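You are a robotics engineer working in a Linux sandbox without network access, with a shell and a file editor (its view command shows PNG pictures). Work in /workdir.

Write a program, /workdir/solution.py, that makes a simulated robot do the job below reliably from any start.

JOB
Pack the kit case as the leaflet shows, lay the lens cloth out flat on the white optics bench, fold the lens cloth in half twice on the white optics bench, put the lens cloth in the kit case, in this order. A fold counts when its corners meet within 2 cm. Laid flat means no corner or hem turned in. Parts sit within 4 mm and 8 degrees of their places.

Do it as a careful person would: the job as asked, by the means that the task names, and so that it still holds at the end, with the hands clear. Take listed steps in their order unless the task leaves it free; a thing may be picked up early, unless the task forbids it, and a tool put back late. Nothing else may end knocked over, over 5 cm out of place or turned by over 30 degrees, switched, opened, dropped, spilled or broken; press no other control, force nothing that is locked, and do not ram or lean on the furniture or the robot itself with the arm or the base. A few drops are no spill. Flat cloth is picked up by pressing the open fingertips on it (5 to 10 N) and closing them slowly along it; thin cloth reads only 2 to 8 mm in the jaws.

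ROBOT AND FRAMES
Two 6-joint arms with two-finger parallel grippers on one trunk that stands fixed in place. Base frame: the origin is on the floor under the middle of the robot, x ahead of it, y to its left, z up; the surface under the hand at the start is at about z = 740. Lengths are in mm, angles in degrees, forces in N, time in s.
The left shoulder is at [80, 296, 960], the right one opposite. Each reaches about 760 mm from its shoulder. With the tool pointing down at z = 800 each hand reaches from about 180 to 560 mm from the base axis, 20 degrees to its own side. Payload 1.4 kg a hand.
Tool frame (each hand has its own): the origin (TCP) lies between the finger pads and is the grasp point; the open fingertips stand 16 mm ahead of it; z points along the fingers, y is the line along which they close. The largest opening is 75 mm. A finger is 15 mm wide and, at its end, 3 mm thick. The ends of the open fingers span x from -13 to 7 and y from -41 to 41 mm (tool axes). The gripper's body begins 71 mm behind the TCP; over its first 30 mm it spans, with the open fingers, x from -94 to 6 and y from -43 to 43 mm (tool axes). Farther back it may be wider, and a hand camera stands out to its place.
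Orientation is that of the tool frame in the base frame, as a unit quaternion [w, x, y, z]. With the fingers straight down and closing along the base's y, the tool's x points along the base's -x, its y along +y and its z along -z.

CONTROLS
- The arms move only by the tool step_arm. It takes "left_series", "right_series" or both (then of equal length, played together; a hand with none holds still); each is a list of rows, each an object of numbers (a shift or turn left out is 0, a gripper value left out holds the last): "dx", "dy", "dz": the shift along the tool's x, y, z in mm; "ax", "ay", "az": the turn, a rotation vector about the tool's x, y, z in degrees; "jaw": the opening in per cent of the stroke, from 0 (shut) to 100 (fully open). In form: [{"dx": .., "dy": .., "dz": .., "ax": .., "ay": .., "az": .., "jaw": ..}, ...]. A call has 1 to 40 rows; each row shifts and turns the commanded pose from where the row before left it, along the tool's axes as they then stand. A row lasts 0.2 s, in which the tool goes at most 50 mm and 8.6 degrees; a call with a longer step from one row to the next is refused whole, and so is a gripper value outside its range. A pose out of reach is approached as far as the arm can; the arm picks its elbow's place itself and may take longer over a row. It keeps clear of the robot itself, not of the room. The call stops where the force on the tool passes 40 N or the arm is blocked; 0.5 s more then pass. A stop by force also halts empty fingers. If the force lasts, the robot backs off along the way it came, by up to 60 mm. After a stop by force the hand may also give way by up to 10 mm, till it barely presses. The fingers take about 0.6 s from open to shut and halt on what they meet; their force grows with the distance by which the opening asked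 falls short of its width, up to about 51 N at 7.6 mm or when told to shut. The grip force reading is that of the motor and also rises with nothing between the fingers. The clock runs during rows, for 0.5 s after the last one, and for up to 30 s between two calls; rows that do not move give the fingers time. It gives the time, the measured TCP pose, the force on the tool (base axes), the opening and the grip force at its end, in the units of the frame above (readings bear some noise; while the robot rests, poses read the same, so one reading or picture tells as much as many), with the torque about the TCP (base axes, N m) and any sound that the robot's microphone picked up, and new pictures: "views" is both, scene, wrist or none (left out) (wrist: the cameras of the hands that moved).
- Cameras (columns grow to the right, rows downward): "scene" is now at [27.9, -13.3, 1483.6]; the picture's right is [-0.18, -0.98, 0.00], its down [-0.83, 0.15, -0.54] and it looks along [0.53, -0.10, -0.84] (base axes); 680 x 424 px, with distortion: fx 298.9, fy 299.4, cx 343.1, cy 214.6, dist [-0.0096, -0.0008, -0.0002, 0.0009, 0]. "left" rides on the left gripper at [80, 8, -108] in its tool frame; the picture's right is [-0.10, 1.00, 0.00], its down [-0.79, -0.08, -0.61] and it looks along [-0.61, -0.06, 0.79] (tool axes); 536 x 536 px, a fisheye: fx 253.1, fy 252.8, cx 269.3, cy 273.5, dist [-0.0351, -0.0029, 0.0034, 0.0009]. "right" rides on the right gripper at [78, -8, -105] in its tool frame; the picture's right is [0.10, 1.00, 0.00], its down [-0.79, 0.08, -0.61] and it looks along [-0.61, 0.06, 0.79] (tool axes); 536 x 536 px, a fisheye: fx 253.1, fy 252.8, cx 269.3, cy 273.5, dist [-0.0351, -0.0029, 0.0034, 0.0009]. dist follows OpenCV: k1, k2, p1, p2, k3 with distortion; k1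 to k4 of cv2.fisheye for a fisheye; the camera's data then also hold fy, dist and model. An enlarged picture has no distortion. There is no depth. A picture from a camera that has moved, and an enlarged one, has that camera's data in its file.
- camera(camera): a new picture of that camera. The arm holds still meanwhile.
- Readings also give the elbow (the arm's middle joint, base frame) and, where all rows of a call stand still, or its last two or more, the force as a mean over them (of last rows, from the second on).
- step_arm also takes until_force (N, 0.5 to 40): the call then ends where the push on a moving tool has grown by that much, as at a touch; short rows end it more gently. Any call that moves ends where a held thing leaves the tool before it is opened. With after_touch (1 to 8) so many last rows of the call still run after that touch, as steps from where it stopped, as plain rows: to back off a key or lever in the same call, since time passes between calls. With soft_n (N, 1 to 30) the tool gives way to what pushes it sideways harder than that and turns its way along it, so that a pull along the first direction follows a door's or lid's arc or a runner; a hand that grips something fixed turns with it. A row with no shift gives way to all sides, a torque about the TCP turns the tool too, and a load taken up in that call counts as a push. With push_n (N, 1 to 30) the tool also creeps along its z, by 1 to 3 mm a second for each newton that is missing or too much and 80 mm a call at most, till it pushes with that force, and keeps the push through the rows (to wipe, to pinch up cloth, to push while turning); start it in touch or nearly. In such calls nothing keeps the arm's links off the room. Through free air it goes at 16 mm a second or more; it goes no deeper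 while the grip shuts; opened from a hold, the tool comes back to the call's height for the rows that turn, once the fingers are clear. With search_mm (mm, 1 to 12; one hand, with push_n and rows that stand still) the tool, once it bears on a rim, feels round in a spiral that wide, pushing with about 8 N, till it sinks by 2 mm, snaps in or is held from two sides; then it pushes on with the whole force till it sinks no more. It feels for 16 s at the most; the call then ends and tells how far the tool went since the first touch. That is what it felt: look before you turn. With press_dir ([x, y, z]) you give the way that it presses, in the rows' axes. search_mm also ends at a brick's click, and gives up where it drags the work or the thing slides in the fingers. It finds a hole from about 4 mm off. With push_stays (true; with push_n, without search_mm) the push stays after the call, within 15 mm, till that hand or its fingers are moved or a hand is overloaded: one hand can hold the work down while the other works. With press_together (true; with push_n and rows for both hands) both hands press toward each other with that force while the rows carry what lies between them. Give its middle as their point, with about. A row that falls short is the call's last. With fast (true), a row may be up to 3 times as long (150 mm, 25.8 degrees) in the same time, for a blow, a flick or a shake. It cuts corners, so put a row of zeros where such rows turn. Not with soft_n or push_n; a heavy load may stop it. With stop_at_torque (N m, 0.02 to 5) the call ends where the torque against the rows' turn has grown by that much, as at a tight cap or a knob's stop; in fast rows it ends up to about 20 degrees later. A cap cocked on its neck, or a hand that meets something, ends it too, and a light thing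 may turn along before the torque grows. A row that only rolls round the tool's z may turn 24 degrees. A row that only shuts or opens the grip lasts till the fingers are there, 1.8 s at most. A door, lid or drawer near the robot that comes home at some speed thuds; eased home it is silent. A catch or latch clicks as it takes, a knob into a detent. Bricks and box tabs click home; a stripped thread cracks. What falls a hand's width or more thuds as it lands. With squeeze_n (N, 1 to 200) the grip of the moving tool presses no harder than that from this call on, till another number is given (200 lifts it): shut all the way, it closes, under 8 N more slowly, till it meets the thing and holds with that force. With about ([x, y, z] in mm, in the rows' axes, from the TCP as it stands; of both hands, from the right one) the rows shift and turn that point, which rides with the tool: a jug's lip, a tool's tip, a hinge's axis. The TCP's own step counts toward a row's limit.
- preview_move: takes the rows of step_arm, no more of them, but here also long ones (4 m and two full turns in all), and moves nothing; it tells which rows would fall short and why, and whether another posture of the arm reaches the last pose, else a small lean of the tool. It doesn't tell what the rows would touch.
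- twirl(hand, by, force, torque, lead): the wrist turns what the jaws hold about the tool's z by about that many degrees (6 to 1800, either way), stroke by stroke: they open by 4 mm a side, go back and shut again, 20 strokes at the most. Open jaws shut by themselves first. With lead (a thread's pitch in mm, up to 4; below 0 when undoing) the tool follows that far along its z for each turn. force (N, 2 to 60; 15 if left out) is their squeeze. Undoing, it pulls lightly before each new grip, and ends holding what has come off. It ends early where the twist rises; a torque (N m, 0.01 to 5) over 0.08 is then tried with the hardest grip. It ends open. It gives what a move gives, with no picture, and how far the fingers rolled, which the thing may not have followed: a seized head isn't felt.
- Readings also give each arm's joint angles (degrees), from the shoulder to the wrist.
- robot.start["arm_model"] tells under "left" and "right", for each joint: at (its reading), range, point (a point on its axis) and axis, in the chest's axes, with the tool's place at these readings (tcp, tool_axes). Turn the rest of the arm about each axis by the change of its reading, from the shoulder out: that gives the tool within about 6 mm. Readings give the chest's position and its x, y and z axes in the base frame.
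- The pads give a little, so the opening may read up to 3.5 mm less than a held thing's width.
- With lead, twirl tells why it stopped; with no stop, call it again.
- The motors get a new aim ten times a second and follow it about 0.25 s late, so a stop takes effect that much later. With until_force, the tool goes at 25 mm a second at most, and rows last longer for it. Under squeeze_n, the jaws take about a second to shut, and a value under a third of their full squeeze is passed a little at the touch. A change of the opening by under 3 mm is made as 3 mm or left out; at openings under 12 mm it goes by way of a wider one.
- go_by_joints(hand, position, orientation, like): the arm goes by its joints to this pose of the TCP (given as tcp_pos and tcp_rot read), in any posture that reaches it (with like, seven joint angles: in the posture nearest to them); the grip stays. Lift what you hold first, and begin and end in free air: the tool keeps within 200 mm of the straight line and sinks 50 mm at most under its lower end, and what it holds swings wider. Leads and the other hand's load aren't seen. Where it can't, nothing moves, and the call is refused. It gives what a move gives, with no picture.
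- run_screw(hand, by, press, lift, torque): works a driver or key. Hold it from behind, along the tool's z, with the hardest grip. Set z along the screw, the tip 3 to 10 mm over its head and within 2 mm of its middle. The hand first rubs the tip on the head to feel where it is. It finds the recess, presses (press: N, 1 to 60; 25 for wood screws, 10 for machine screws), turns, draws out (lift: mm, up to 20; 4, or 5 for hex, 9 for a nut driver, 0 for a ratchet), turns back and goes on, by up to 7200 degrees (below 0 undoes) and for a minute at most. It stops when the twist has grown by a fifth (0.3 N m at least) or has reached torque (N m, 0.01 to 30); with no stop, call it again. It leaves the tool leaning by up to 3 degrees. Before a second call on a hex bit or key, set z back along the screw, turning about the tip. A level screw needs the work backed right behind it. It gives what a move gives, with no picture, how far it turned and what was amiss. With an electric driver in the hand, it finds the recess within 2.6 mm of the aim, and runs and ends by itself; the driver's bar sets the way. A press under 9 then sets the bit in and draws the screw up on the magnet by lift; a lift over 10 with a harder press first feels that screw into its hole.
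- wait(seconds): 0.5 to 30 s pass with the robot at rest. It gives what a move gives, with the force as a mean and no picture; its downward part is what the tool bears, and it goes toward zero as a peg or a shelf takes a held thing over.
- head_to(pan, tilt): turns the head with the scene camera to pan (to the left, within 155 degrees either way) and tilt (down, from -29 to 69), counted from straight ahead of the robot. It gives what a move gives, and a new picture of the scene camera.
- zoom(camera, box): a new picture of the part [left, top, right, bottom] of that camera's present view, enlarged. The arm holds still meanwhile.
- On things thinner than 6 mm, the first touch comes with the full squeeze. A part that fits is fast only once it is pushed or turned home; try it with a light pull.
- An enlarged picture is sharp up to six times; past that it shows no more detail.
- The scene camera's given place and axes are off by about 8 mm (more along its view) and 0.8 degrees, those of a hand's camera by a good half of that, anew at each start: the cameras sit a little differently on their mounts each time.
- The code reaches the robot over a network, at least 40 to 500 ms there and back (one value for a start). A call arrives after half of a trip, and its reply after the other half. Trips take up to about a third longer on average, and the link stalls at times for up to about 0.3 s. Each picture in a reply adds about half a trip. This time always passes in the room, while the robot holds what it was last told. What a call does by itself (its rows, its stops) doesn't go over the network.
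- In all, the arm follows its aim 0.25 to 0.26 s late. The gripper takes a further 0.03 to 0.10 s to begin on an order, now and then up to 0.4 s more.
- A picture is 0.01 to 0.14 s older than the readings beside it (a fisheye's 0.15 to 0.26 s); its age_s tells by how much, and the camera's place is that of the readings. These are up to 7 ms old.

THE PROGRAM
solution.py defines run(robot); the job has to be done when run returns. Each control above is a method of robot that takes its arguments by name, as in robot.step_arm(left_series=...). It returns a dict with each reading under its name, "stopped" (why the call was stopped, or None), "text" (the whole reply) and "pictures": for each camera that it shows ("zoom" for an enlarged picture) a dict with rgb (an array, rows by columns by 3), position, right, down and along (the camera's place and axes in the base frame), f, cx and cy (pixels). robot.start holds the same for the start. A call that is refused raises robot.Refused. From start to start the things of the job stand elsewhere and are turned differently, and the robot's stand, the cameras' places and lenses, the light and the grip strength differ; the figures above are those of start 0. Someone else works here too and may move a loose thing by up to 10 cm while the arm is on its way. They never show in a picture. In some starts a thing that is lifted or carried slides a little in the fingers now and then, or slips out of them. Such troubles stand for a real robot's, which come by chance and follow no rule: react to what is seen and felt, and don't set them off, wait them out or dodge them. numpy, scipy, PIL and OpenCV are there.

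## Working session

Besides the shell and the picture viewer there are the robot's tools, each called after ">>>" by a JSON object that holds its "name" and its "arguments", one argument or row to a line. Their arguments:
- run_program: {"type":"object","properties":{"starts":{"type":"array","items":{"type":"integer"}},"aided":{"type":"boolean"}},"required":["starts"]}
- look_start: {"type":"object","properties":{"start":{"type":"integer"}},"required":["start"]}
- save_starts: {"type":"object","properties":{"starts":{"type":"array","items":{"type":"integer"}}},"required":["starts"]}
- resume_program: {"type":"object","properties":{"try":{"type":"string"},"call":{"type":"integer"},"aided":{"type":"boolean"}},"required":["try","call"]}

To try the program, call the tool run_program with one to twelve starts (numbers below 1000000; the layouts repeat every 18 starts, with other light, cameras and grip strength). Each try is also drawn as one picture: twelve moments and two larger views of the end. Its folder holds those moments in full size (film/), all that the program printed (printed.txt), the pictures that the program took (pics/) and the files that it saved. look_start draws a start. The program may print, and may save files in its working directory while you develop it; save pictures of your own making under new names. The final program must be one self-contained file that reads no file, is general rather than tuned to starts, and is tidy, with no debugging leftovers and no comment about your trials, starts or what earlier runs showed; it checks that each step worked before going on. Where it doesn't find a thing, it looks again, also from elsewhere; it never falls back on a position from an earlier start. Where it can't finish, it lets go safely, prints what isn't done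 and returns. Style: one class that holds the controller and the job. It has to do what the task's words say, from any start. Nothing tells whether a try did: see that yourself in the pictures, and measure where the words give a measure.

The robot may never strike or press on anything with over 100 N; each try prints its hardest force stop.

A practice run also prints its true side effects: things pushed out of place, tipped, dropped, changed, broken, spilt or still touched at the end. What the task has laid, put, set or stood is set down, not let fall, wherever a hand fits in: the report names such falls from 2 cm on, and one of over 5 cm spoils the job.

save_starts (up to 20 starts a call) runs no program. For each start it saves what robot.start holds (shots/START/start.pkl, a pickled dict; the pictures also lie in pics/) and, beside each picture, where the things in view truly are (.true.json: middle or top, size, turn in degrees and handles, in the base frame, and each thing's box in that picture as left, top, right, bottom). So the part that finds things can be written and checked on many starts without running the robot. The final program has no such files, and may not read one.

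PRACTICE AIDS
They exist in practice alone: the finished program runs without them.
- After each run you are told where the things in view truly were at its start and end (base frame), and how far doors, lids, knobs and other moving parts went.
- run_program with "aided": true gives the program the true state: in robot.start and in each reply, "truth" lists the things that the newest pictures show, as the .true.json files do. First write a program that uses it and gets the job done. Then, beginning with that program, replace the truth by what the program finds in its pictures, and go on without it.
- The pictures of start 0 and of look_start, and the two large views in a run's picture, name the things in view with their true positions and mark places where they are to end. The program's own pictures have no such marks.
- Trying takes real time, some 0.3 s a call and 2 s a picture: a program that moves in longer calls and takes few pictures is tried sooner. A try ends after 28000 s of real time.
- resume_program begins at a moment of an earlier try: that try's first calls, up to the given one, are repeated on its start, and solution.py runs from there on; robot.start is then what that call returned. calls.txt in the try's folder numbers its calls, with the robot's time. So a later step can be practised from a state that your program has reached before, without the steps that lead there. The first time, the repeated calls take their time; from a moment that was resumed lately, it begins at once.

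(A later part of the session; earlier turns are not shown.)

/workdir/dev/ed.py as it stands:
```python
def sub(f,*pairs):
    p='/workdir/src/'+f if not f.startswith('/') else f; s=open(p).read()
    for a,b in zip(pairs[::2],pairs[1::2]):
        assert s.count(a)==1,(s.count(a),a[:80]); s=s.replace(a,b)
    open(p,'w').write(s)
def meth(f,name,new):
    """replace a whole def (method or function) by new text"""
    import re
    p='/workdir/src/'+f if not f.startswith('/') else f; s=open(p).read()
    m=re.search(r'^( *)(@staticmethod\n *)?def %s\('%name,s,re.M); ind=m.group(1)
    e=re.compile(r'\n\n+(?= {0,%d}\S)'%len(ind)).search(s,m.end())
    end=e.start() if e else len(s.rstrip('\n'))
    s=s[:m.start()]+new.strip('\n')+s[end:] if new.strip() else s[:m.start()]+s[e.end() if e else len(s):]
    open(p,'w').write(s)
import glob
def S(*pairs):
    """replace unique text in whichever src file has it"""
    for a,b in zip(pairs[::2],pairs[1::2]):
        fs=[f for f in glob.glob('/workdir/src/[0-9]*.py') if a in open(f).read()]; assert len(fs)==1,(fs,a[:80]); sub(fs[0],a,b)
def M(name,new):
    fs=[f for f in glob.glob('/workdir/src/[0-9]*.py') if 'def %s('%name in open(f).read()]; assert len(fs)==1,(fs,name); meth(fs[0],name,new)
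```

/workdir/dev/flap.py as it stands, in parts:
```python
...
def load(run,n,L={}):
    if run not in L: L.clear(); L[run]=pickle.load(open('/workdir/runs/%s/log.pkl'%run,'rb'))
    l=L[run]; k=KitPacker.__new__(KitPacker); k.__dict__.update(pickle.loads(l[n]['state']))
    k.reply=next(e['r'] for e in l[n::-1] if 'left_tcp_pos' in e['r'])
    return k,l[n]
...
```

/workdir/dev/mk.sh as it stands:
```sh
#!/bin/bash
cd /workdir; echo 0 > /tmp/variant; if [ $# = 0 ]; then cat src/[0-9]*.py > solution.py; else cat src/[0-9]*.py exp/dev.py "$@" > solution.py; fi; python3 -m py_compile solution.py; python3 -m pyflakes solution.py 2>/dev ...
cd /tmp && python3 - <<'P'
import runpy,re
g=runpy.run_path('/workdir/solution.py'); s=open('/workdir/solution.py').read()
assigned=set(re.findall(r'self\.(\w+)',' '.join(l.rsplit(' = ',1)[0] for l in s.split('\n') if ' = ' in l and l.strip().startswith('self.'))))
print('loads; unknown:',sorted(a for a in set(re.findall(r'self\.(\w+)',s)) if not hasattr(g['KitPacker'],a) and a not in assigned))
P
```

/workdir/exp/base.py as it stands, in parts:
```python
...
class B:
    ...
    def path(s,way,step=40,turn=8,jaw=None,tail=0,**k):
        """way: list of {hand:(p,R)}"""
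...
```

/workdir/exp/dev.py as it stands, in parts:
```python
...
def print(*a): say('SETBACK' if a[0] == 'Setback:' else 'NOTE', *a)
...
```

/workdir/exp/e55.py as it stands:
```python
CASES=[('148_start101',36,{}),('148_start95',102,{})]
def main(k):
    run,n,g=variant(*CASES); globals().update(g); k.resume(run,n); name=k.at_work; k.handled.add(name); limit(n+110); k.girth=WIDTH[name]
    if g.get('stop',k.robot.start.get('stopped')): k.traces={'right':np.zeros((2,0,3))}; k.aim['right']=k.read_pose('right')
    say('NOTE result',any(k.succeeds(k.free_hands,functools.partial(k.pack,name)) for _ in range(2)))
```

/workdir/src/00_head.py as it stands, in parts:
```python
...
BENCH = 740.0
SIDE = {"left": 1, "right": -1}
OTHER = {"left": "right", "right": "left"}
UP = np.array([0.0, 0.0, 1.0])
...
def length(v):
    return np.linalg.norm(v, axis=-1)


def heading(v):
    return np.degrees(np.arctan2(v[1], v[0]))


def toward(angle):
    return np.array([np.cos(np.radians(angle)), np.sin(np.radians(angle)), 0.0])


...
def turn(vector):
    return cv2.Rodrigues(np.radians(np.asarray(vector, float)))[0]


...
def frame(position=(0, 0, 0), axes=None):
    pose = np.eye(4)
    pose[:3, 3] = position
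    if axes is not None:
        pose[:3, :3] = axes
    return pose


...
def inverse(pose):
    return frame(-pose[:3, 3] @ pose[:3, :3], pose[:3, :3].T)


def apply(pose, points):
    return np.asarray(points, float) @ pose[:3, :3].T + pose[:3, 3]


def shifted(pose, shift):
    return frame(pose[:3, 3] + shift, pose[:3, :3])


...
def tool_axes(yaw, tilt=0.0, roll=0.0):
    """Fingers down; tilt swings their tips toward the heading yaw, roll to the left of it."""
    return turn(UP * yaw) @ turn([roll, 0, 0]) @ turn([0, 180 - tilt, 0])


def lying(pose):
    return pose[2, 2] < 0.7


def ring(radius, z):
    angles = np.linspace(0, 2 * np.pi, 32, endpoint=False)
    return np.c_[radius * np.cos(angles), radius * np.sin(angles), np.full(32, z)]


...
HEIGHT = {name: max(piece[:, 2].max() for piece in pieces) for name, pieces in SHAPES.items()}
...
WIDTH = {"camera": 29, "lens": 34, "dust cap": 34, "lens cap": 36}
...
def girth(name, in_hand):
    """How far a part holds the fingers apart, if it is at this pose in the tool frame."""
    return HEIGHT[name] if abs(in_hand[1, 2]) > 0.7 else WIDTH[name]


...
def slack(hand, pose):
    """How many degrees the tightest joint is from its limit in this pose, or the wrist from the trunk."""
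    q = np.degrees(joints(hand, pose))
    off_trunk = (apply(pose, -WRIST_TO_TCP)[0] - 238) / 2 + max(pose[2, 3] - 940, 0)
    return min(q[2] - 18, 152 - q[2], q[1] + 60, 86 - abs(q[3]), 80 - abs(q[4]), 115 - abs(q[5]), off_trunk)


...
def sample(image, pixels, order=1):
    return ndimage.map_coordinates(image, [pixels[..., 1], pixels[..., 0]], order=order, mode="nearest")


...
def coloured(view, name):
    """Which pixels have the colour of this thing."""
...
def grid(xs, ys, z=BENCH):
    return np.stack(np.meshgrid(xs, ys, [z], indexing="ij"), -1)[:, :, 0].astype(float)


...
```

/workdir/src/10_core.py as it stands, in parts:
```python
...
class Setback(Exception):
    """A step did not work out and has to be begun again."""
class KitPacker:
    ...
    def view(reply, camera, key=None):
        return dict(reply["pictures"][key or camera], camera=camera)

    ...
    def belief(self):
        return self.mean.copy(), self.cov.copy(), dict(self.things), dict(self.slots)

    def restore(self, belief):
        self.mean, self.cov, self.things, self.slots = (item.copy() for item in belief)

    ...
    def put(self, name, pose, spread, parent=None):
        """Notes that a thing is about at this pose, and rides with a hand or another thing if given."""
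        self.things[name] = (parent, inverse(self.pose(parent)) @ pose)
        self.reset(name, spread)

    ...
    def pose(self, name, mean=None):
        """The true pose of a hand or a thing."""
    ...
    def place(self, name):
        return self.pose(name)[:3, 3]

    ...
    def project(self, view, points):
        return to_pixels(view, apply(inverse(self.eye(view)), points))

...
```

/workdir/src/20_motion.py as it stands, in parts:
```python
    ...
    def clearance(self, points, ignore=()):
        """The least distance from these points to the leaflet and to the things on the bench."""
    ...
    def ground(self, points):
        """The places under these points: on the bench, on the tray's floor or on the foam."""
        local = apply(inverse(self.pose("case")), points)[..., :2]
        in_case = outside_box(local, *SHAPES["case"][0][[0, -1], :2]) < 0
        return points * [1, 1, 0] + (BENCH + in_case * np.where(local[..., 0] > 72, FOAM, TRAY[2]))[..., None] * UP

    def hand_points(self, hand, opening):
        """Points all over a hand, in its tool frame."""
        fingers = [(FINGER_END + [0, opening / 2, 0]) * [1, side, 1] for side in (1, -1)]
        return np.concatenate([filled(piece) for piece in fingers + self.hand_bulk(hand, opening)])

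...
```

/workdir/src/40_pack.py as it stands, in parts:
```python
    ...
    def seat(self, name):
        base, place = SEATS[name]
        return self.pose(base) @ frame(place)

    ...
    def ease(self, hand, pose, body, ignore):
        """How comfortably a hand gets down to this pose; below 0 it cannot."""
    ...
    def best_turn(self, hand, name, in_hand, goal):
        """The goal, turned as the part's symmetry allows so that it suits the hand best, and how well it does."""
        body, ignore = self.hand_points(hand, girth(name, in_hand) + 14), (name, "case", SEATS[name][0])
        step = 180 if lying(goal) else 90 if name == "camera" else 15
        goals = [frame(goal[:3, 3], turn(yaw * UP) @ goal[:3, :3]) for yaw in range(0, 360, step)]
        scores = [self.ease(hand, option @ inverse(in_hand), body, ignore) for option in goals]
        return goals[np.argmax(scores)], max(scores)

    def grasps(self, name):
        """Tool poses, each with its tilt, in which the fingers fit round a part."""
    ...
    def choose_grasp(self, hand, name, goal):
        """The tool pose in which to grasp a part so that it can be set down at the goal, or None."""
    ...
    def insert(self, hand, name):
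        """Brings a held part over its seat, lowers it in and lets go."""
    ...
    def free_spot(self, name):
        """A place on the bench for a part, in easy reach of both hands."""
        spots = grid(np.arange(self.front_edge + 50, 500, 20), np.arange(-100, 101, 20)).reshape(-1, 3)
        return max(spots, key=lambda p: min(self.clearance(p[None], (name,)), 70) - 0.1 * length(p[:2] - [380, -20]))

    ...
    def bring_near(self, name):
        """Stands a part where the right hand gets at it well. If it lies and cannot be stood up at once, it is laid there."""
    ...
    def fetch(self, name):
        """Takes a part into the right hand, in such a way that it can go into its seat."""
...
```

>>> {"name": "resume_program", "arguments": {
  "try": "148_start101",
  "call": 36,
  "aided": true
}}

```text
start 101: the program ran to its end; ended at 315 s after 80 calls; force stops 0; side effects: none; picture: runs/149_start101/film.png
truly, at the start (base frame, mm): vision camera middle [513.0, 26.0, 765.0], turned 54.0 degrees; camera lens middle [488.0, -62.0, 765.0], turned -116.0 degrees; dust cap middle [383.0, -39.0, 748.0], turned 89.0 degrees; lens cap middle [325.0, -139.0, 748.0], turned -154.0 degrees; lens cloth middle [499.0, 335.0, 760.0], its own corners [[490.0, 409.0, 741.0], [528.0, 328.0, 747.0], [544.0, 200.0, 741.0], [559.0, 284.0, 754.0]], 22% lying open; kit case top [410.0, -305.0, 744.0], turned -90.0 degrees; kit case middle [448.0, -305.0, 757.0], turned -90.0 degrees
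truly, at the end (base frame, mm): vision camera middle [319.0, 23.0, 754.0], turned 57.0 degrees; camera lens middle [486.0, -60.0, 765.0], turned -117.0 degrees; dust cap middle [383.0, -39.0, 748.0], turned 89.0 degrees; lens cap middle [325.0, -139.0, 748.0], turned -154.0 degrees; lens cloth middle [499.0, 335.0, 760.0], its own corners [[490.0, 409.0, 741.0], [528.0, 328.0, 747.0], [544.0, 200.0, 741.0], [559.0, 284.0, 754.0]], 22% lying open; white optics bench top [555.0, 20.0, 740.0], turned -90.0 degrees; kit case top [410.0, -305.0, 744.0], turned -90.0 degrees; kit case middle [448.0, -305.0, 757.0], turned -90.0 degrees; leaflet middle [751.0, -14.0, 873.0], turned -89.0 degrees
```

>>> {"name": "resume_program", "arguments": {
  "try": "148_start95",
  "call": 102,
  "aided": true
}}

```text
start 95: the program ran to its end; ended at 252 s after 12 calls; force stops 0; side effects: none; picture: runs/150_start95/film.png
truly, at the start (base frame, mm): vision camera middle [475.0, -211.0, 765.0], turned -106.0 degrees; camera lens middle [523.0, -100.0, 765.0], turned -37.0 degrees; dust cap middle [416.0, -83.0, 748.0], turned -168.0 degrees; lens cap middle [610.0, -145.0, 748.0], turned 8.0 degrees; lens cloth middle [503.0, 167.0, 760.0], its own corners [[509.0, 248.0, 741.0], [516.0, 155.0, 741.0], [483.0, 16.0, 741.0], [534.0, 175.0, 784.0]], 20% lying open; white optics bench top [555.0, -80.0, 740.0], turned -90.0 degrees; kit case top [410.0, -405.0, 744.0], turned -90.0 degrees; kit case middle [448.0, -405.0, 757.0], turned -90.0 degrees; leaflet middle [750.0, -41.0, 873.0], turned -91.0 degrees
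truly, at the end (base frame, mm): vision camera middle [557.0, -352.0, 769.0], turned -90.0 degrees; camera lens middle [558.0, -459.0, 769.0], turned -68.0 degrees; dust cap middle [557.0, -352.0, 798.0], turned 149.0 degrees; lens cap middle [551.0, -457.0, 798.0], turned -26.0 degrees; lens cloth middle [503.0, 167.0, 760.0], its own corners [[509.0, 248.0, 741.0], [516.0, 155.0, 741.0], [483.0, 16.0, 741.0], [534.0, 175.0, 784.0]], 20% lying open; white optics bench top [555.0, -80.0, 740.0], turned -90.0 degrees; kit case top [410.0, -405.0, 744.0], turned -90.0 degrees; kit case middle [448.0, -405.0, 757.0], turned -90.0 degrees; small carriage middle [395.0, 860.0, 767.0], turned -98.0 degrees
```

```bash
cd /workdir && cat > dev/o.sh <<'E'
#!/bin/bash
# o.sh RUN FROM TO : compact log
sed -n "/^$2 /,/^$3 /p" /workdir/runs/${1/_/_start}/out.txt | grep -v "head_to\|zoom\|obs s cas[0-9]* $" | sed -E 's/ t[0-9]+\/[0-9]+//; s/ +/ /g; s/(obs [rl].*) \[.*/\1/; s/\.[0-9]([] ])/\1/g' | cut -c1-130
E
chmod +x dev/o.sh; dev/o.sh 149_101 39 90; echo; dev/o.sh 150_95 103 120
```

```text
39 r [ 250 -519. 981] yaw -30 tilt 7 F [-1 1 0] op 51 
GUESS 42 camera 0.80 [-3.1, -1.0, 0] axis [-1. 0 0. ] None 5s
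43 r [ 497 -111 829] yaw 76 tilt 21 F [1 0 0] op 72 
 obs r cas24 len5 Y89 R88 cam97 rig81
44 r [ 496. -110 797] yaw 76 tilt 20 F [0 0 0] op 72 
 obs r cas29 len11 Y92 R88 cam95 rig56
45 r [ 492 -111. 761] yaw 77 tilt 20 F [0 0 1] op 72 
 obs r cas30 len15 Y100 R78 cam93 rig38
46 r [ 492 -111. 760] yaw 77 tilt 20 F [-1 0 0] op 49 squee=30 
47 r [ 488 -113 767] yaw 76 tilt 19 F [ 0 1 -2] op 49 
 obs r cas36 len17 Y100 R86 cam91
48 r [324 18 776] yaw -218 tilt 19 F [1 0 0] op 49 
49 r [326. 18. 763] yaw -217 tilt 19 F [-3 -2 4] op 49 
50 r [326 19 759] yaw -217 tilt 19 F [0 0 1] op 63 
51 r [324 18 808] yaw -217 tilt 19 F [-1 -2 -1] op 63 
52 r [ 248 -515 981] yaw -30 tilt 6 F [1 1 0] op 63 
GUESS 55 camera 0.98 [-3.3, -1.4, 0] axis [-0 -0 0. ] None 6s
56 r [321 17 826] yaw 53 tilt 20 F [0 1 1] op 50 
 obs r len87 Y67 cam96 rig100
57 r [319 17 797] yaw 53 tilt 21 F [ 0 -1 0] op 50 
 obs r len82 Y91 cam100 rig100
58 r [316 16 760] yaw 53 tilt 20 F [0 0 1] op 50 
 obs r len79 Y90 cam100 rig100
59 r [317 16 759] yaw 53 tilt 20 F [0 0 1] op 28 squee=30 
60 r [316 13 768] yaw 54 tilt 19 F [ 0 0 -1] op 28 
 obs r len82 Y53 cam100
61 r [305 28 772] yaw 18 tilt 20 F [0 0 0] op 28 
62 r [306 30 759] yaw 18 tilt 20 F [ 0 -1 3] op 28 
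63 r [307 31. 759] yaw 17 tilt 21 F [ 0 -1 0] op 42 
64 r [308 29 811. ] yaw 17 tilt 20 F [ 0 1 -1] op 42 
65 r [ 249 -519 980] yaw -30 tilt 7 F [-1 1 -1] op 42 
GUESS 68 camera 0.84 [-1.6, -1.9, 0] axis [-0 -0 0. ] None 3s
69 r [305 32 823] yaw 18 tilt 21 F [0 0 1] op 50 
 obs r cas75 len87 Y89 R98 cam100 rig94
70 r [306 31 796] yaw 18 tilt 20 F [0 0 0] op 50 
 obs r cas76 len84 Y87 R92 cam100 rig94
71 r [308 28 761] yaw 18 tilt 20 F [1 0 0] op 50 
 obs r cas65 len82 Y89 R91 cam96 rig94
72 r [307 28 758] yaw 18 tilt 20 F [0 0 0] op 28 squee=30 
73 r [304 24 767] yaw 18 tilt 19 F [ 1 0 -1] op 28 
 obs r cas70 len68 Y94 R94 cam100
74 r [318 11 772] yaw 60 tilt 21 F [ 1 0 -1] op 28 
75 r [319 11 759] yaw 60 tilt 21 F [ 0 -1 2] op 28 
76 r [321 12 758] yaw 60 tilt 22 F [-1 -1 0] op 42 
77 r [319. 11 810] yaw 60 tilt 22 F [ 0 1 -1] op 42 
78 r [ 248 -517 980] yaw -30 tilt 7 F [-2 1 0] op 42 
GUESS 81 camera 0.95 [-1.7, -1.3, 0] axis [-0 -0 0. ] None 6s
82 r [323 11 825] yaw 60 tilt 20 F [0 0 1] op 50 
 obs r len88 Y74 cam100 rig97
83 r [322 13. 796] yaw 59 tilt 20 F [0 0 0] op 50 
 obs r len82 Y73 cam98 rig100
84 r [320 15 759] yaw 60 tilt 20 F [0 0 0] op 50 
 obs r len81 Y89 cam96 rig97
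85 r [320 16 758] yaw 60 tilt 20 F [-1 0 0] op 28 squee=30 
86 r [316 13 766] yaw 60 tilt 19 F [ 0 -2 -1] op 28 
 obs r len83 Y85 cam100
87 r [310 20 771. ] yaw 35 tilt 20 F [-1 -1 -1] op 28 
88 r [313 24 757] yaw 35 tilt 20 F [0 0 0] op 28 
89 r [314 24 757] yaw 35 tilt 21 F [-1 0 2] op 42 
90 r [314 25 812] yaw 35 tilt 21 F [2 2 0] op 42 

103 r [ 248 -514 974] yaw -30 tilt 9 F [0 0 0] op 70 
GUESS 106 lens cap 0.98 [21.1, -9.4, -0] axis [-0 0. 0] lens 2s
107 r [ 574. -466 876] yaw -18 tilt 22 F [ 2 -1 1] op 70 
 obs r cas50 cam91 Y69 R59 rig100
 obs s cas100 cam88 len6 Y100 R92 
SETBACK Setback: the lens cap is not in its seat
109 r [ 242 -517 977] yaw -30 tilt 9 F [ 1 -1 1] op 70 
GUESS 112 lens cap 0.98 [20.8, -9.3, -0] axis [-0 0. 0] lens 2s
113 r [ 579. -469 882. ] yaw -18 tilt 23 F [2 0 1] op 70 
 obs r cas98 cam58 Y89 R82 rig100
 obs s cas100 cam100 len6 Y100 R98 
SETBACK Setback: the lens cap is not in its seat
NOTE result False
```

```bash
cd /workdir && cat > /tmp/a.py <<'E'
exec(open('/workdir/dev/flap.py').read().split('def top')[0]); np.set_printoptions(precision=1,suppress=True)
k,e=load('149_start101',55); name='camera'; part=k.pose(name); spot=k.free_spot(name); print(part,spot,k.front_edge,[ (n,k.place(n)) for n in k.things])
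for hand in SIDE:
    for g,tilt in k.grasps(name):
        ih=inverse(g)@part
        if abs(tilt)!=45 or girth(name,ih)>40: continue
        body=k.hand_points(hand,51); print(hand,'yaw %.0f'%(heading(g[:3,1])-90),tilt,'slack %.0f'%slack(hand,g),'ease %.0f'%k.ease(hand,g,body,(name,)),'low %.1f'%apply(g,body)[:,2].min(),'room %.0f'%k.clearance(apply(g,body),(name,)),[round(k.best_turn(hand,name,ih,frame(spot,turn(y*UP)))[1]) for y in (40,70,10)])
E
python3 /tmp/a.py; sed -n '/^def joints/,/^def chain/p' src/00_head.py | head -20; sed -n '/^def slack/,/^$/p' src/00_head.py
```

```text
[[ -0.    0.8  -0.6 335.7]
 [ -0.   -0.6  -0.8  40.6]
 [ -1.    0.    0.  754.5]
 [  0.    0.    0.    1. ]] [336.4  40.  740. ] 246.4253361261891 [('case', array([ 446. , -305.7,  740. ])), ('lens', array([485.2, -62.5, 740. ])), ('dust cap', array([379.9, -39.7, 740. ])), ('lens cap', array([ 322.5, -140. ,  740. ])), ('camera', array([335.7,  40.6, 754.5]))]
left yaw -127 -45 slack -5 ease -1 low 741.8 room 19 [170, 154, 164]
left yaw -127 45 slack 20 ease 136 low 743.5 room 36 [-1, -1, -1]
left yaw 53 -45 slack 33 ease 141 low 741.8 room 36 [-1, -1, -1]
left yaw 53 45 slack -6 ease -1 low 743.5 room 31 [-1, 150, -1]
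right yaw -127 -45 slack -62 ease -1 low 741.8 room 19 [154, 171, 160]
right yaw -127 45 slack -64 ease -1 low 743.5 room 36 [-1, -1, -1]
right yaw 53 -45 slack -43 ease -1 low 741.8 room 36 [-1, -1, -1]
right yaw 53 45 slack 13 ease 157 low 743.5 room 31 [-1, -1, -1]
def joints(hand, pose):
    """Joint angles for a tool pose: yaw, three pitches, wrist swing and roll."""
    x, z = pose[:3, 0], pose[:3, 2]
    wrist = apply(pose, -WRIST_TO_TCP) - SHOULDER * [1, SIDE[hand], 1]
    yaw = np.arctan2(wrist[1], wrist[0])
    out = np.array([np.cos(yaw), np.sin(yaw), 0])
    across = np.array([-out[1], out[0], 0])
    last = np.arctan2(z @ out, z[2]) % (2 * np.pi)
    reach, rise = wrist @ out - 20 - LINKS[2] * np.sin(last), wrist[2] - LINKS[2] * np.cos(last)
    upper, fore = LINKS[:2]
    elbow = np.arccos(np.clip((reach ** 2 + rise ** 2 - upper ** 2 - fore ** 2) / (2 * upper * fore), -1, 1))
    lift = np.arctan2(reach, rise) - np.arctan2(fore * np.sin(elbow), upper + fore * np.cos(elbow))
    unrolled = np.cos(last) * out - np.sin(last) * UP
    roll = np.arctan2(-unrolled @ pose[:3, 1], unrolled @ x)
    return np.array([yaw, lift, elbow, last - lift - elbow, np.arcsin(np.clip(z @ across, -1, 1)), roll])


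def chain(hand, q):
def slack(hand, pose):
    """How many degrees the tightest joint is from its limit in this pose, or the wrist from the trunk."""
    q = np.degrees(joints(hand, pose))
    off_trunk = (apply(pose, -WRIST_TO_TCP)[0] - 238) / 2 + max(pose[2, 3] - 940, 0)
    return min(q[2] - 18, 152 - q[2], q[1] + 60, 86 - abs(q[3]), 80 - abs(q[4]), 115 - abs(q[5]), off_trunk)
```

```bash
cd /workdir && cat > /tmp/a.py <<'E'
exec(open('/workdir/dev/flap.py').read().split('def top')[0])
def sl(hand,p,yaw,tilt): a=tool_axes(yaw,tilt); P=frame(p-a@[-2,0,8],a); return min(slack(hand,P),slack(hand,shifted(P,60*UP)))
print('heading      ',*['%4d'%h for h in range(0,360,20)])
for kind in 'BA':
  for x in (320,370,420,470):
    for y in (-80,0,80):
        p=np.array([x,y,754.5]); print(kind,'%4d %4d  '%(x,y),*['%4d'%max(sl(h,p,hd+180*(kind=='A'),45 if kind=='A' else -45) for h in SIDE) for hd in range(0,360,20)],'| goal',*['%3d'%max(sl(h,p+12*UP,yaw,-45 if kind=='A' else 45) for yaw in range(10,360,30)) for h in SIDE])
E
python3 /tmp/a.py
```

```text
heading          0   20   40   60   80  100  120  140  160  180  200  220  240  260  280  300  320  340
B  320  -80    -29  -32    6   16  -12  -14    2  -17  -30  -35  -30  -17  -37  -10   19   27    4  -13 | goal  40  34
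B  320    0    -43  -19    6   30    0  -27  -16  -17  -30  -35  -30  -17  -16  -27    0   30    6  -19 | goal  37  40
B  320   80    -29  -13    4   27   19  -10  -37  -17  -30  -35  -30  -17    2  -14  -12   16    6  -32 | goal  31  45
B  370  -80    -42  -34  -14   21   -7  -19    3    7   -5  -10   -5  -23  -34   -6   22   17   -7  -32 | goal  55  36
B  370    0    -44  -38   -6   24    5  -22  -21    7   -5  -11   -5    7  -21  -22    5   24   -6  -38 | goal  42  39
B  370   80    -42  -32   -7   17   22   -6  -34  -23   -5  -10   -5    7    3  -19   -7   21  -14  -34 | goal  33  50
B  420  -80    -43  -36  -24   14   -3  -29    2   28    0  -12   15  -18  -31   -4   24    6  -26  -42 | goal  59  41
B  420    0    -45  -39  -30   12    9  -18  -29   12    8  -19    8   12  -29  -18    9   12  -30  -39 | goal  47  50
B  420   80    -43  -42  -26    6   24   -4  -31  -18   15  -12    0   28    2  -29   -3   14  -24  -36 | goal  42  60
B  470  -80    -44  -37  -26  -18    0  -25   -1   21   -7  -18    8  -18  -29   -2   26   -9  -36  -43 | goal  59  46
B  470    0    -45  -40  -31   -7   12  -15  -26   11    1  -25    1   11  -26  -15   12   -7  -31  -40 | goal  57  58
B  470   80    -44  -43  -36   -9   26   -2  -29  -18    8  -18   -7   21   -1  -25    0  -18  -26  -37 | goal  49  60
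A  320  -80    -41  -23    8   36   45   32   17    5   -2   -5   -2    5   14   21   34   17   -7  -26 | goal   4  19
A  320    0    -34  -16    5   32   40   31   17    5   -2   -5   -2    5   17   31   40   32    5  -16 | goal  15  19
A  320   80    -41  -26   -7   17   34   21   14    5   -2   -5   -2    5   17   32   45   36    8  -23 | goal  33  22
A  370  -80    -43  -37   -7   27   42   55   42   30   22   19   22   21   24   33   36   12  -11  -29 | goal   6  22
A  370    0    -49  -28   -2   25   39   42   35   30   22   19   22   30   35   42   39   25   -2  -28 | goal  20   7
A  370   80    -43  -29  -11   12   36   33   24   21   22   19   22   30   42   55   42   27   -7  -37 | goal  29   8
A  420  -80    -47  -39  -25   13   41   52   61   55   47   44   32   31   36   42   35    8  -16  -41 | goal  11  24
A  420    0    -50  -43  -19   13   38   47   46   43   46   44   46   43   46   47   38   13  -19  -43 | goal  23   9
A  420   80    -47  -41  -16    8   35   42   36   31   32   44   47   55   61   52   41   13  -25  -39 | goal  28  15
A  470  -80    -48  -40  -27  -18   29   49   58   61   56   48   43   43   49   41   27   -4  -39  -47 | goal  15  26
A  470    0    -50  -44  -33   -2   33   46   59   55   56   50   56   55   59   46   33   -2  -33  -44 | goal  15  12
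A  470   80    -48  -47  -39   -4   27   41   49   43   43   48   56   61   58   49   29  -18  -27  -40 | goal  21   8
```

```bash
cd /workdir && python3 - <<'E'
import sys; sys.path.insert(0,'dev')
from ed import *
M('free_spot','''    def free_spot(self, hand, name):
        """A place on the bench for a part, rather on this hand's side, where the hand can lean either way."""
        spots = grid(np.arange(260, 600, 20), np.arange(-240, 241, 20)).reshape(-1, 3)
        cloth = spots[sample(coloured(self.scene, "cloth"), self.project(self.scene, spots), 0)]
        wish = self.random.normal([390, 90 * SIDE[hand], BENCH], 20)
        def room(spot):
            return min(self.clearance(spot[None], (name,)), length(cloth - spot).min(initial=70), spot[0] - self.front_edge)
        return max(spots, key=lambda spot: room(spot) - 0.3 * length(spot - wish))
''')
M('bring_near','''    def bring_near(self, name):
        """Stands a part where the right hand gets at it well. If it lies and cannot be stood up at once, it is laid there."""
        part = self.pose(name)
        spots = {hand: self.free_spot(hand if lying(part) else "right", name) for hand in ("right", "left")}
        stances = [frame(axes=turn(yaw * UP)) for yaw in (40, 70, 10)]
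        if lying(part):
            stances += [frame(WIDTH[name] / 2 * UP, turn((yaw - heading(part[:3, 2])) * UP) @ part[:3, :3])
                        for yaw in (180, 140, 220, 100, 260)]
        for stance, (hand, spot) in itertools.product(stances, spots.items()):
            grasp = self.choose_grasp(hand, name, shifted(stance, spot))
            if grasp is not None:
                self.park([OTHER[hand]])
                self.pick(hand, name, grasp)
                self.set_down(hand, name, shifted(stance, spot))
                return self.look_for(name)
        raise Setback("no hand can grasp the " + name)
''')
S('step = 180 if lying(goal)','step = 360 if lying(goal)','frame(self.free_spot(name))','frame(self.free_spot(hand, name))',
'''        offset = inverse(self.seat(name)) @ self.pose(name)
        return length(apply(offset, HEIGHT[name] * UP) - HEIGHT[name] * UP)
''','''        return self.off_seat(name)
''','''    def holding(self, name, goal):''','''    def off_seat(self, name):
        return length(apply(self.pose(name), HEIGHT[name] * UP) - apply(self.seat(name), HEIGHT[name] * UP))

    def holding(self, name, goal):''','if length(self.place(name) - self.seat(name)[:3, 3]) > 3 and name not in self.clicked:','if self.off_seat(name) > 3 and name not in self.clicked:')
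E
cat > dev/mc.py <<'E'
exec(open('/workdir/dev/flap.py').read().split('def top')[0]); np.set_printoptions(precision=0,suppress=True)
rng=np.random.default_rng(int(sys.argv[1])); res=[]
class Sim(KitPacker):
    def park(s,*a): pass
    def look_for(s,*a): pass
    def pick(s,hand,name,grasp): s.ih=inverse(grasp)@s.pose(name); s.hist+=hand[0]
    def set_down(s,hand,name,spot): G=s.best_turn(hand,name,s.ih,spot)[0]; s.put(name,G,np.zeros(6)); s.hist+='_' if lying(G) else '|'
for st in range(90+int(sys.argv[1])%2,102,2):
    k,e=load('148_start%d'%st,22); k.__class__=Sim; l=pickle.load(open('/workdir/runs/148_start%d/log.pkl'%st,'rb'))
    k.scene=k.view([x for x in l[:23] if x['name']=='head_to'][-1]['r'],'scene'); k.front_edge=k.front_edge or k.place('case')[0]-193; b=k.belief()
    for t in range(8):
        k.restore(b); name=('camera','lens')[t%2]
        while 1:
            s=rng.random(); p=k.place(name)*s+(1-s)*k.seat(name)[:3,3]+rng.normal(0,25,3); h=rng.uniform(0,360); P=frame(k.ground(p)+WIDTH[name]/2*UP-25*toward(h),tool_axes(h,90))
            if k.clearance(apply(P,np.r_[ring(14,0),ring(14,50)])+UP,(name,))>0 and np.ptp(k.ground(apply(P,[[0,0,0],[0,0,50]]))[:,2])==0: break
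        k.put(name,P,np.zeros(6)); k.hist=''; ok=0
        for a in range(3):
            try: k.fetch(name); ok=1; break
            except Setback: k.hist+='x'
        res.append(k.hist)
        if not ok: print(st,name,'case-rel',apply(inverse(k.pose('case')),k.ground(p)),p[:2],'h %.0f'%h,k.hist)
print(res)
E
(timeout 550 python3 dev/mc.py 0 > /tmp/m0 2>&1 & timeout 550 python3 dev/mc.py 1 > /tmp/m1 2>&1; wait); cat /tmp/m0 /tmp/m1 | tr -d "',"
```

```text
94 lens case-rel [183. -31.   0.] [ 620. -288.] h 59 xxx
100 lens case-rel [162. 149.   0.] [614. -66.] h 242 xxx
[l_r_r_r_xr_l|r r_r|r l_l|r r|r l_r|r l|r r_r_r_l|xr l_r|r r|r r|r r_r|r r_r|r r_r|r r_r_r|r r|r r_r|r r_r|r r_r|r r_r|r r_r|r r_r|r xxx r|r r_r_r|r r_r|r r_r|r r_r|r r|r r_r|r r_r|r r_r|r r_r|r r|r r_r|r r_r|r r_r|r r_r|r r|r r|r r_r|r l_r|r r_r|r l|r xxx l|r r_r_r_r|xr r|r r_r|r]
95 camera case-rel [ 67. 163.   0.] [ 535. -251.] h 198 r_r_r_r_xr_r_r_r_xr_r_r_r_x
95 lens case-rel [134. 138.   0.] [ 602. -275.] h 348 xxx
97 lens case-rel [  1. 263.   0.] [505.   7.] h 58 xxx
99 camera case-rel [110. 126.   0.] [ 552. -172.] h 181 xxx
[r|r r_r|r r_r|r r_r|r r_l|r r_r|r r_l|r r_r|r r_r|r r_r|r r_r|r r_l|r r_l|r r_l|r r|r r_l|r r|r r_r|r r_r|r r_r|r r_r_r_r_xr_r_r_r_xr_r_r_r_x xxx r_r_r_r_xr_r_r_r_xr_r_r|r r|r r|r xxx r_r|r r_l|r r|r l|r r_l|r r_r_l|r r_l|r r|r r_r|r r|r xxx r|r r_l|r r_r_r|r l|r r_r|r r_l|r r_r|r r_r_l|r l|r r_l|r r_r|r]
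```

```bash
cd /workdir && python3 - <<'E'
import sys; sys.path.insert(0,'dev')
from ed import *
S('''        spots = {hand: self.free_spot(hand if lying(part) else "right", name) for hand in ("right", "left")}
        stances = [frame(axes=turn(yaw * UP)) for yaw in (40, 70, 10)]
''','''        stances = [frame(axes=turn(yaw * UP)) for yaw in (40, 70, 10, 25, 55, 85)]
''','''        for stance, (hand, spot) in itertools.product(stances, spots.items()):
            grasp = self.choose_grasp(hand, name, shifted(stance, spot))
''','''        for stance, hand in itertools.product(stances, ("right", "left")):
            goal = shifted(stance, self.free_spot(hand if lying(part) else "right", name))
            grasp = self.choose_grasp(hand, name, goal)
''','self.set_down(hand, name, shifted(stance, spot))','self.set_down(hand, name, goal)','BENCH], 20)','BENCH], [35, 45, 0])')
E
(timeout 570 python3 dev/mc.py 0 > /tmp/m0 2>&1 & timeout 570 python3 dev/mc.py 1 > /tmp/m1 2>&1; wait); cat /tmp/m0 /tmp/m1 | tr -d "'," | sed -E 's/ [rl]_[rl]\|r / /g; s/ [rl]\|r / /g;s/ [rl]_[rl]\|r / /g; s/ [rl]\|r / /g'; dev/mk.sh exp/e55.py
```

```text
94 lens case-rel [183. -31.   0.] [ 620. -288.] h 59 xxx
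100 lens case-rel [162. 149.   0.] [614. -66.] h 242 xxx
[l_r_r_r_xl|r l_r_r_r|xr l_r_r_r_xr|r r_r_r|r l_r_r|r r_r|r r_r|r xxx r_r_r|r r_r|r r_r_r|r r_r_r|r l_r_l|r xxx l_r_r|r r_r|r]
95 lens case-rel [134. 138.   0.] [ 602. -275.] h 348 xxx
97 lens case-rel [  1. 263.   0.] [505.   7.] h 58 xxx
99 camera case-rel [110. 126.   0.] [ 552. -172.] h 181 xxx
99 lens case-rel [178.  57.   0.] [ 620. -242.] h 285 r_xxx
[r|r r_r|r r_r|r r_l|r r_r_r|r r_r_r_r_xr_r_r_r_xr_r_r|r xxx r_r_r|r xxx r_r_l|r xxx r_xxx r_r_l|r r_r_l|r r_r|r]
loads; unknown: []
```

```bash
cd /workdir && wc -l src/*.py && cat dev/mk.sh && cat exp/e55.py && cat exp/full.py
```

```text
  300 src/00_head.py
  379 src/10_core.py
  147 src/20_motion.py
  134 src/30_find.py
  270 src/40_pack.py
  114 src/50_see_cloth.py
  120 src/60_cloth.py
  109 src/70_spread.py
  139 src/80_fold.py
   42 src/90_run.py
 1754 total
#!/bin/bash
cd /workdir; echo 0 > /tmp/variant; if [ $# = 0 ]; then cat src/[0-9]*.py > solution.py; else cat src/[0-9]*.py exp/dev.py "$@" > solution.py; fi; python3 -m py_compile solution.py; python3 -m pyflakes solution.py 2>/dev/null | grep -v redefin | head
cd /tmp && python3 - <<'P'
import runpy,re
g=runpy.run_path('/workdir/solution.py'); s=open('/workdir/solution.py').read()
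assigned=set(re.findall(r'self\.(\w+)',' '.join(l.rsplit(' = ',1)[0] for l in s.split('\n') if ' = ' in l and l.strip().startswith('self.'))))
print('loads; unknown:',sorted(a for a in set(re.findall(r'self\.(\w+)',s)) if not hasattr(g['KitPacker'],a) and a not in assigned))
P
CASES=[('148_start101',36,{}),('148_start95',102,{})]
def main(k):
    run,n,g=variant(*CASES); globals().update(g); k.resume(run,n); name=k.at_work; k.handled.add(name); limit(n+110); k.girth=WIDTH[name]
    if g.get('stop',k.robot.start.get('stopped')): k.traces={'right':np.zeros((2,0,3))}; k.aim['right']=k.read_pose('right')
    say('NOTE result',any(k.succeeds(k.free_hands,functools.partial(k.pack,name)) for _ in range(2)))
limit(300)
def main(k): k.do_job()
```

```bash
cd /workdir && cat src/70_spread.py src/90_run.py
```

```text
    # ------------------------------------------------------------------ spreading the cloth

    def case_side(self):
        return apply(self.pose("case"), SHAPES["case"][0])[:, 1].max()

    def work_place(self):
        """Where the middle of the spread cloth's near hem belongs, with room from the leaflet and the case."""
        y = max(self.case_side() + CLOTH / 2 + 45, 20)
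        foot = apply(self.leaflet, grid([0], np.arange(-210, 211, 10), 0)[0])
        back = foot[np.abs(foot[:, 1] - y) < CLOTH / 2 + 20, 0].min(initial=800)
        return np.array([min(max(self.front_edge + 32, 282), max(back - CLOTH - 12, self.front_edge + 12)), y, BENCH])

    def take_any(self, hands, corners, top_layer=False):
        """One of these hands pinches the first of these corners that it can get at. Gives that hand, or None."""
        for corner, order in itertools.product(corners, range(len(hands))):
            hand = sorted(hands, key=lambda hand: -SIDE[hand] * (corner.tip[1] + 60))[order]
            if top_layer:
                grasp = self.choose_pinch(hand, corner.tip - 80 * toward(corner.out), corner.out, (45, -45), span=40, roll=0)
            else:
                grasp = self.choose_pinch(hand, corner.tip - 30 * toward(corner.out), corner.out, (0, 25, -25, 50, -50, 80, -80))
            if grasp:
                self.pinch({hand: grasp}, 14)
                return hand
        return None

    def trail(self, hand, yaw):
        """Lets the cloth hang from a hand, then draws it out on the bench toward that hand's side."""
        side, x, tip = SIDE[hand], max(self.front_edge + 125, 390), self.tip(hand)
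        start = max(self.case_side() + 80, -200) if hand == "left" else 330
        way = [np.array([x, start + side * run, BENCH + z]) for run, z in ((70, 425), (0, 415), (120, 295), (290, 125), (420, 60))]
        self.lift([hand], 50)
        self.lead({hand: [(point, yaw) for point in [at_height((tip + way[0]) / 2, BENCH + 300)] + way[:2]]}, pace=36, rest=2)
        self.lead({hand: [(point, yaw) for point in way[2:]]})

    def take_two_tips(self, view):
        """One hand trails the cloth by a tip, so that it lies like a kite; the other takes a side tip of the kite.

        After a fold, and now and then if the cloth does not open, the first hand takes the top layer alone.
        """
        points = self.hem(view)[0]
        middle, loose_end = points.mean(0), -28 if self.spine is None else self.spine + 180
        top_layer, self.rounds, self.spine = self.rounds % 3 == 0, self.rounds + 1, None
        def promise(corner):
            jut = corner.tip - middle
            return length(jut) + 0.8 * jut @ toward(loose_end) - 2.5 * corner.flaw + self.random.normal(0, 8 * max(self.rounds - 2, 0))
        blunt = [Corner(point, heading(point - middle), 0) for point in points[::20]]
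        tips = sorted(self.corners(view), key=promise)[::-1] + sorted(blunt, key=promise)[::-1]
        holder = self.take_any(SIDE, tips, top_layer)
        if holder is None:
            raise Setback("no hand can get at the cloth")
        for yaw, farthest in ((0, 320), (-60, 345), (30, 420)):
            self.trail(holder, yaw * SIDE[holder])
            view, held = self.look_at_cloth([OTHER[holder]]), self.tip(holder)
            if length(self.hem(view)[0] - held).max() < 250:
                self.rounds = 0
                break
            tips = [corner for corner in self.corners(view) if 150 + 10 * corner.flaw < length(corner.tip - held) < farthest]
            tips.sort(key=lambda corner: corner.flaw + abs(length(corner.tip - held) - 250) / 20)
            if self.take_any([OTHER[holder]], tips):
                return
        raise Setback("no second tip of the cloth was found")

    def take_near_hem(self, view):
        """Both hands pinch the best near hem that they can get at, just inside of its corners."""
        for left, right in self.near_hems(view):
            across, width = heading(left.tip - right.tip), length(left.tip - right.tip)
            def plan(hand, corners):
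                spot = corners[0].tip - 13 * SIDE[hand] * toward(across) + 23 * toward(across - 90)
                return self.choose_pinch(hand, spot, across + 90, (0, 12, -12, 24, -24, 36, -36, 50, -50),
                                         (90 * SIDE[hand],), least_tilt=self.tilt_apart(width - 26))
            promising = len(self.hems) < 4 and width > min(max(self.hems, default=0) + 15, CLOTH - 15)
            if promising and plan("left", [left]) and plan("right", [right]):
                self.hems.append(width)
                self.pinch_by_sight({"left": [left], "right": [right]}, plan)
                return True
        return False

    def lay(self):
        """Hangs the cloth taut between the hands and lays it out, away from the robot.

        Drawn up over the bench's edge, its lower hem cannot tuck under. It keeps sharp bends,
        so it is let go while it still slants down from the fingers.
        """
        (near, y, _), edge = self.work_place(), self.front_edge
        inward = {hand: toward(self.yaw(hand)) @ (self.tip(OTHER[hand]) - self.tip(hand)) > 0 for hand in SIDE}
        def apart():
            return length(self.tip("left") - self.tip("right"))
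        def both(*way):
            return {hand: [(np.array([x, y + side * width / 2, BENCH + z]), -side * yaw * inward[hand]) for x, z, yaw in way]
                    for hand, side in SIDE.items()}
        width = max(apart() - 8, 240)
        self.lift(SIDE, 50)
        self.lead(both((near + 70, 170, 70), (near + 50, 315, 80)))
        while apart() > width - 10 and width < 400:
            width += 22
            self.lead(both((near + 50, 315, 80)), pace=12, rest=1)
        width = apart() + 5
        self.lead(both((max(edge - 35, 190), 305, 80), (max(edge - 35, 190), 215, 80)), pace=22)
        self.lead(both((edge + 150, 150, 80), (near + 255, 42, 70)), pace=18)
        self.open_and_rise(SIDE)
        self.lays += 1

    def spread(self, view):
        if not self.take_near_hem(view):
            self.hems.clear()
            self.take_two_tips(view)
        self.lay()


    # ------------------------------------------------------------------ the job

    def free_hands(self):
        """Sets down what the hands hold and lifts them clear. The part at work has to be found anew."""
        name = self.at_work
        hand = self.things.get(name, [None])[0]
        if hand in SIDE and self.opening(hand) > self.girth - 9:
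            self.rise([hand], BENCH + 100, pace=8)
            self.set_down(hand, name, frame(self.free_spot(hand, name)))
        self.things.pop(name, None)
        holders = [hand for hand in SIDE if name is None and self.holds_cloth(hand)]
        if holders:
            self.drop_off(holders)
        for hand in SIDE:
            if self.place(hand)[2] < BENCH + 120:
                self.grip([hand], 52, 52)
                self.rise([hand], BENCH + 130, pace=15)

    def succeeds(self, *steps):
        try:
            for step in steps:
                step()
        except (Setback, self.robot.Refused) as setback:
            print("Setback:", setback)
            return False
        return True

    def do_job(self):
        steps = [("finding the things", self.survey)]
        steps += [("packing the " + name, functools.partial(self.pack, name)) for name in PARTS]
        steps += [("spreading, folding and stowing the cloth", self.put_cloth_away)]
        while steps and any(self.succeeds(self.free_hands, steps[0][1]) for _ in range(8)):
            self.at_work = None
            print("Done:", steps.pop(0)[0])
        if steps:
            any(self.succeeds(self.free_hands, functools.partial(self.park, SIDE)) for _ in range(3))
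            print("Not done:", "; ".join(title for title, _ in steps))


def run(robot):
    KitPacker(robot).do_job()
```

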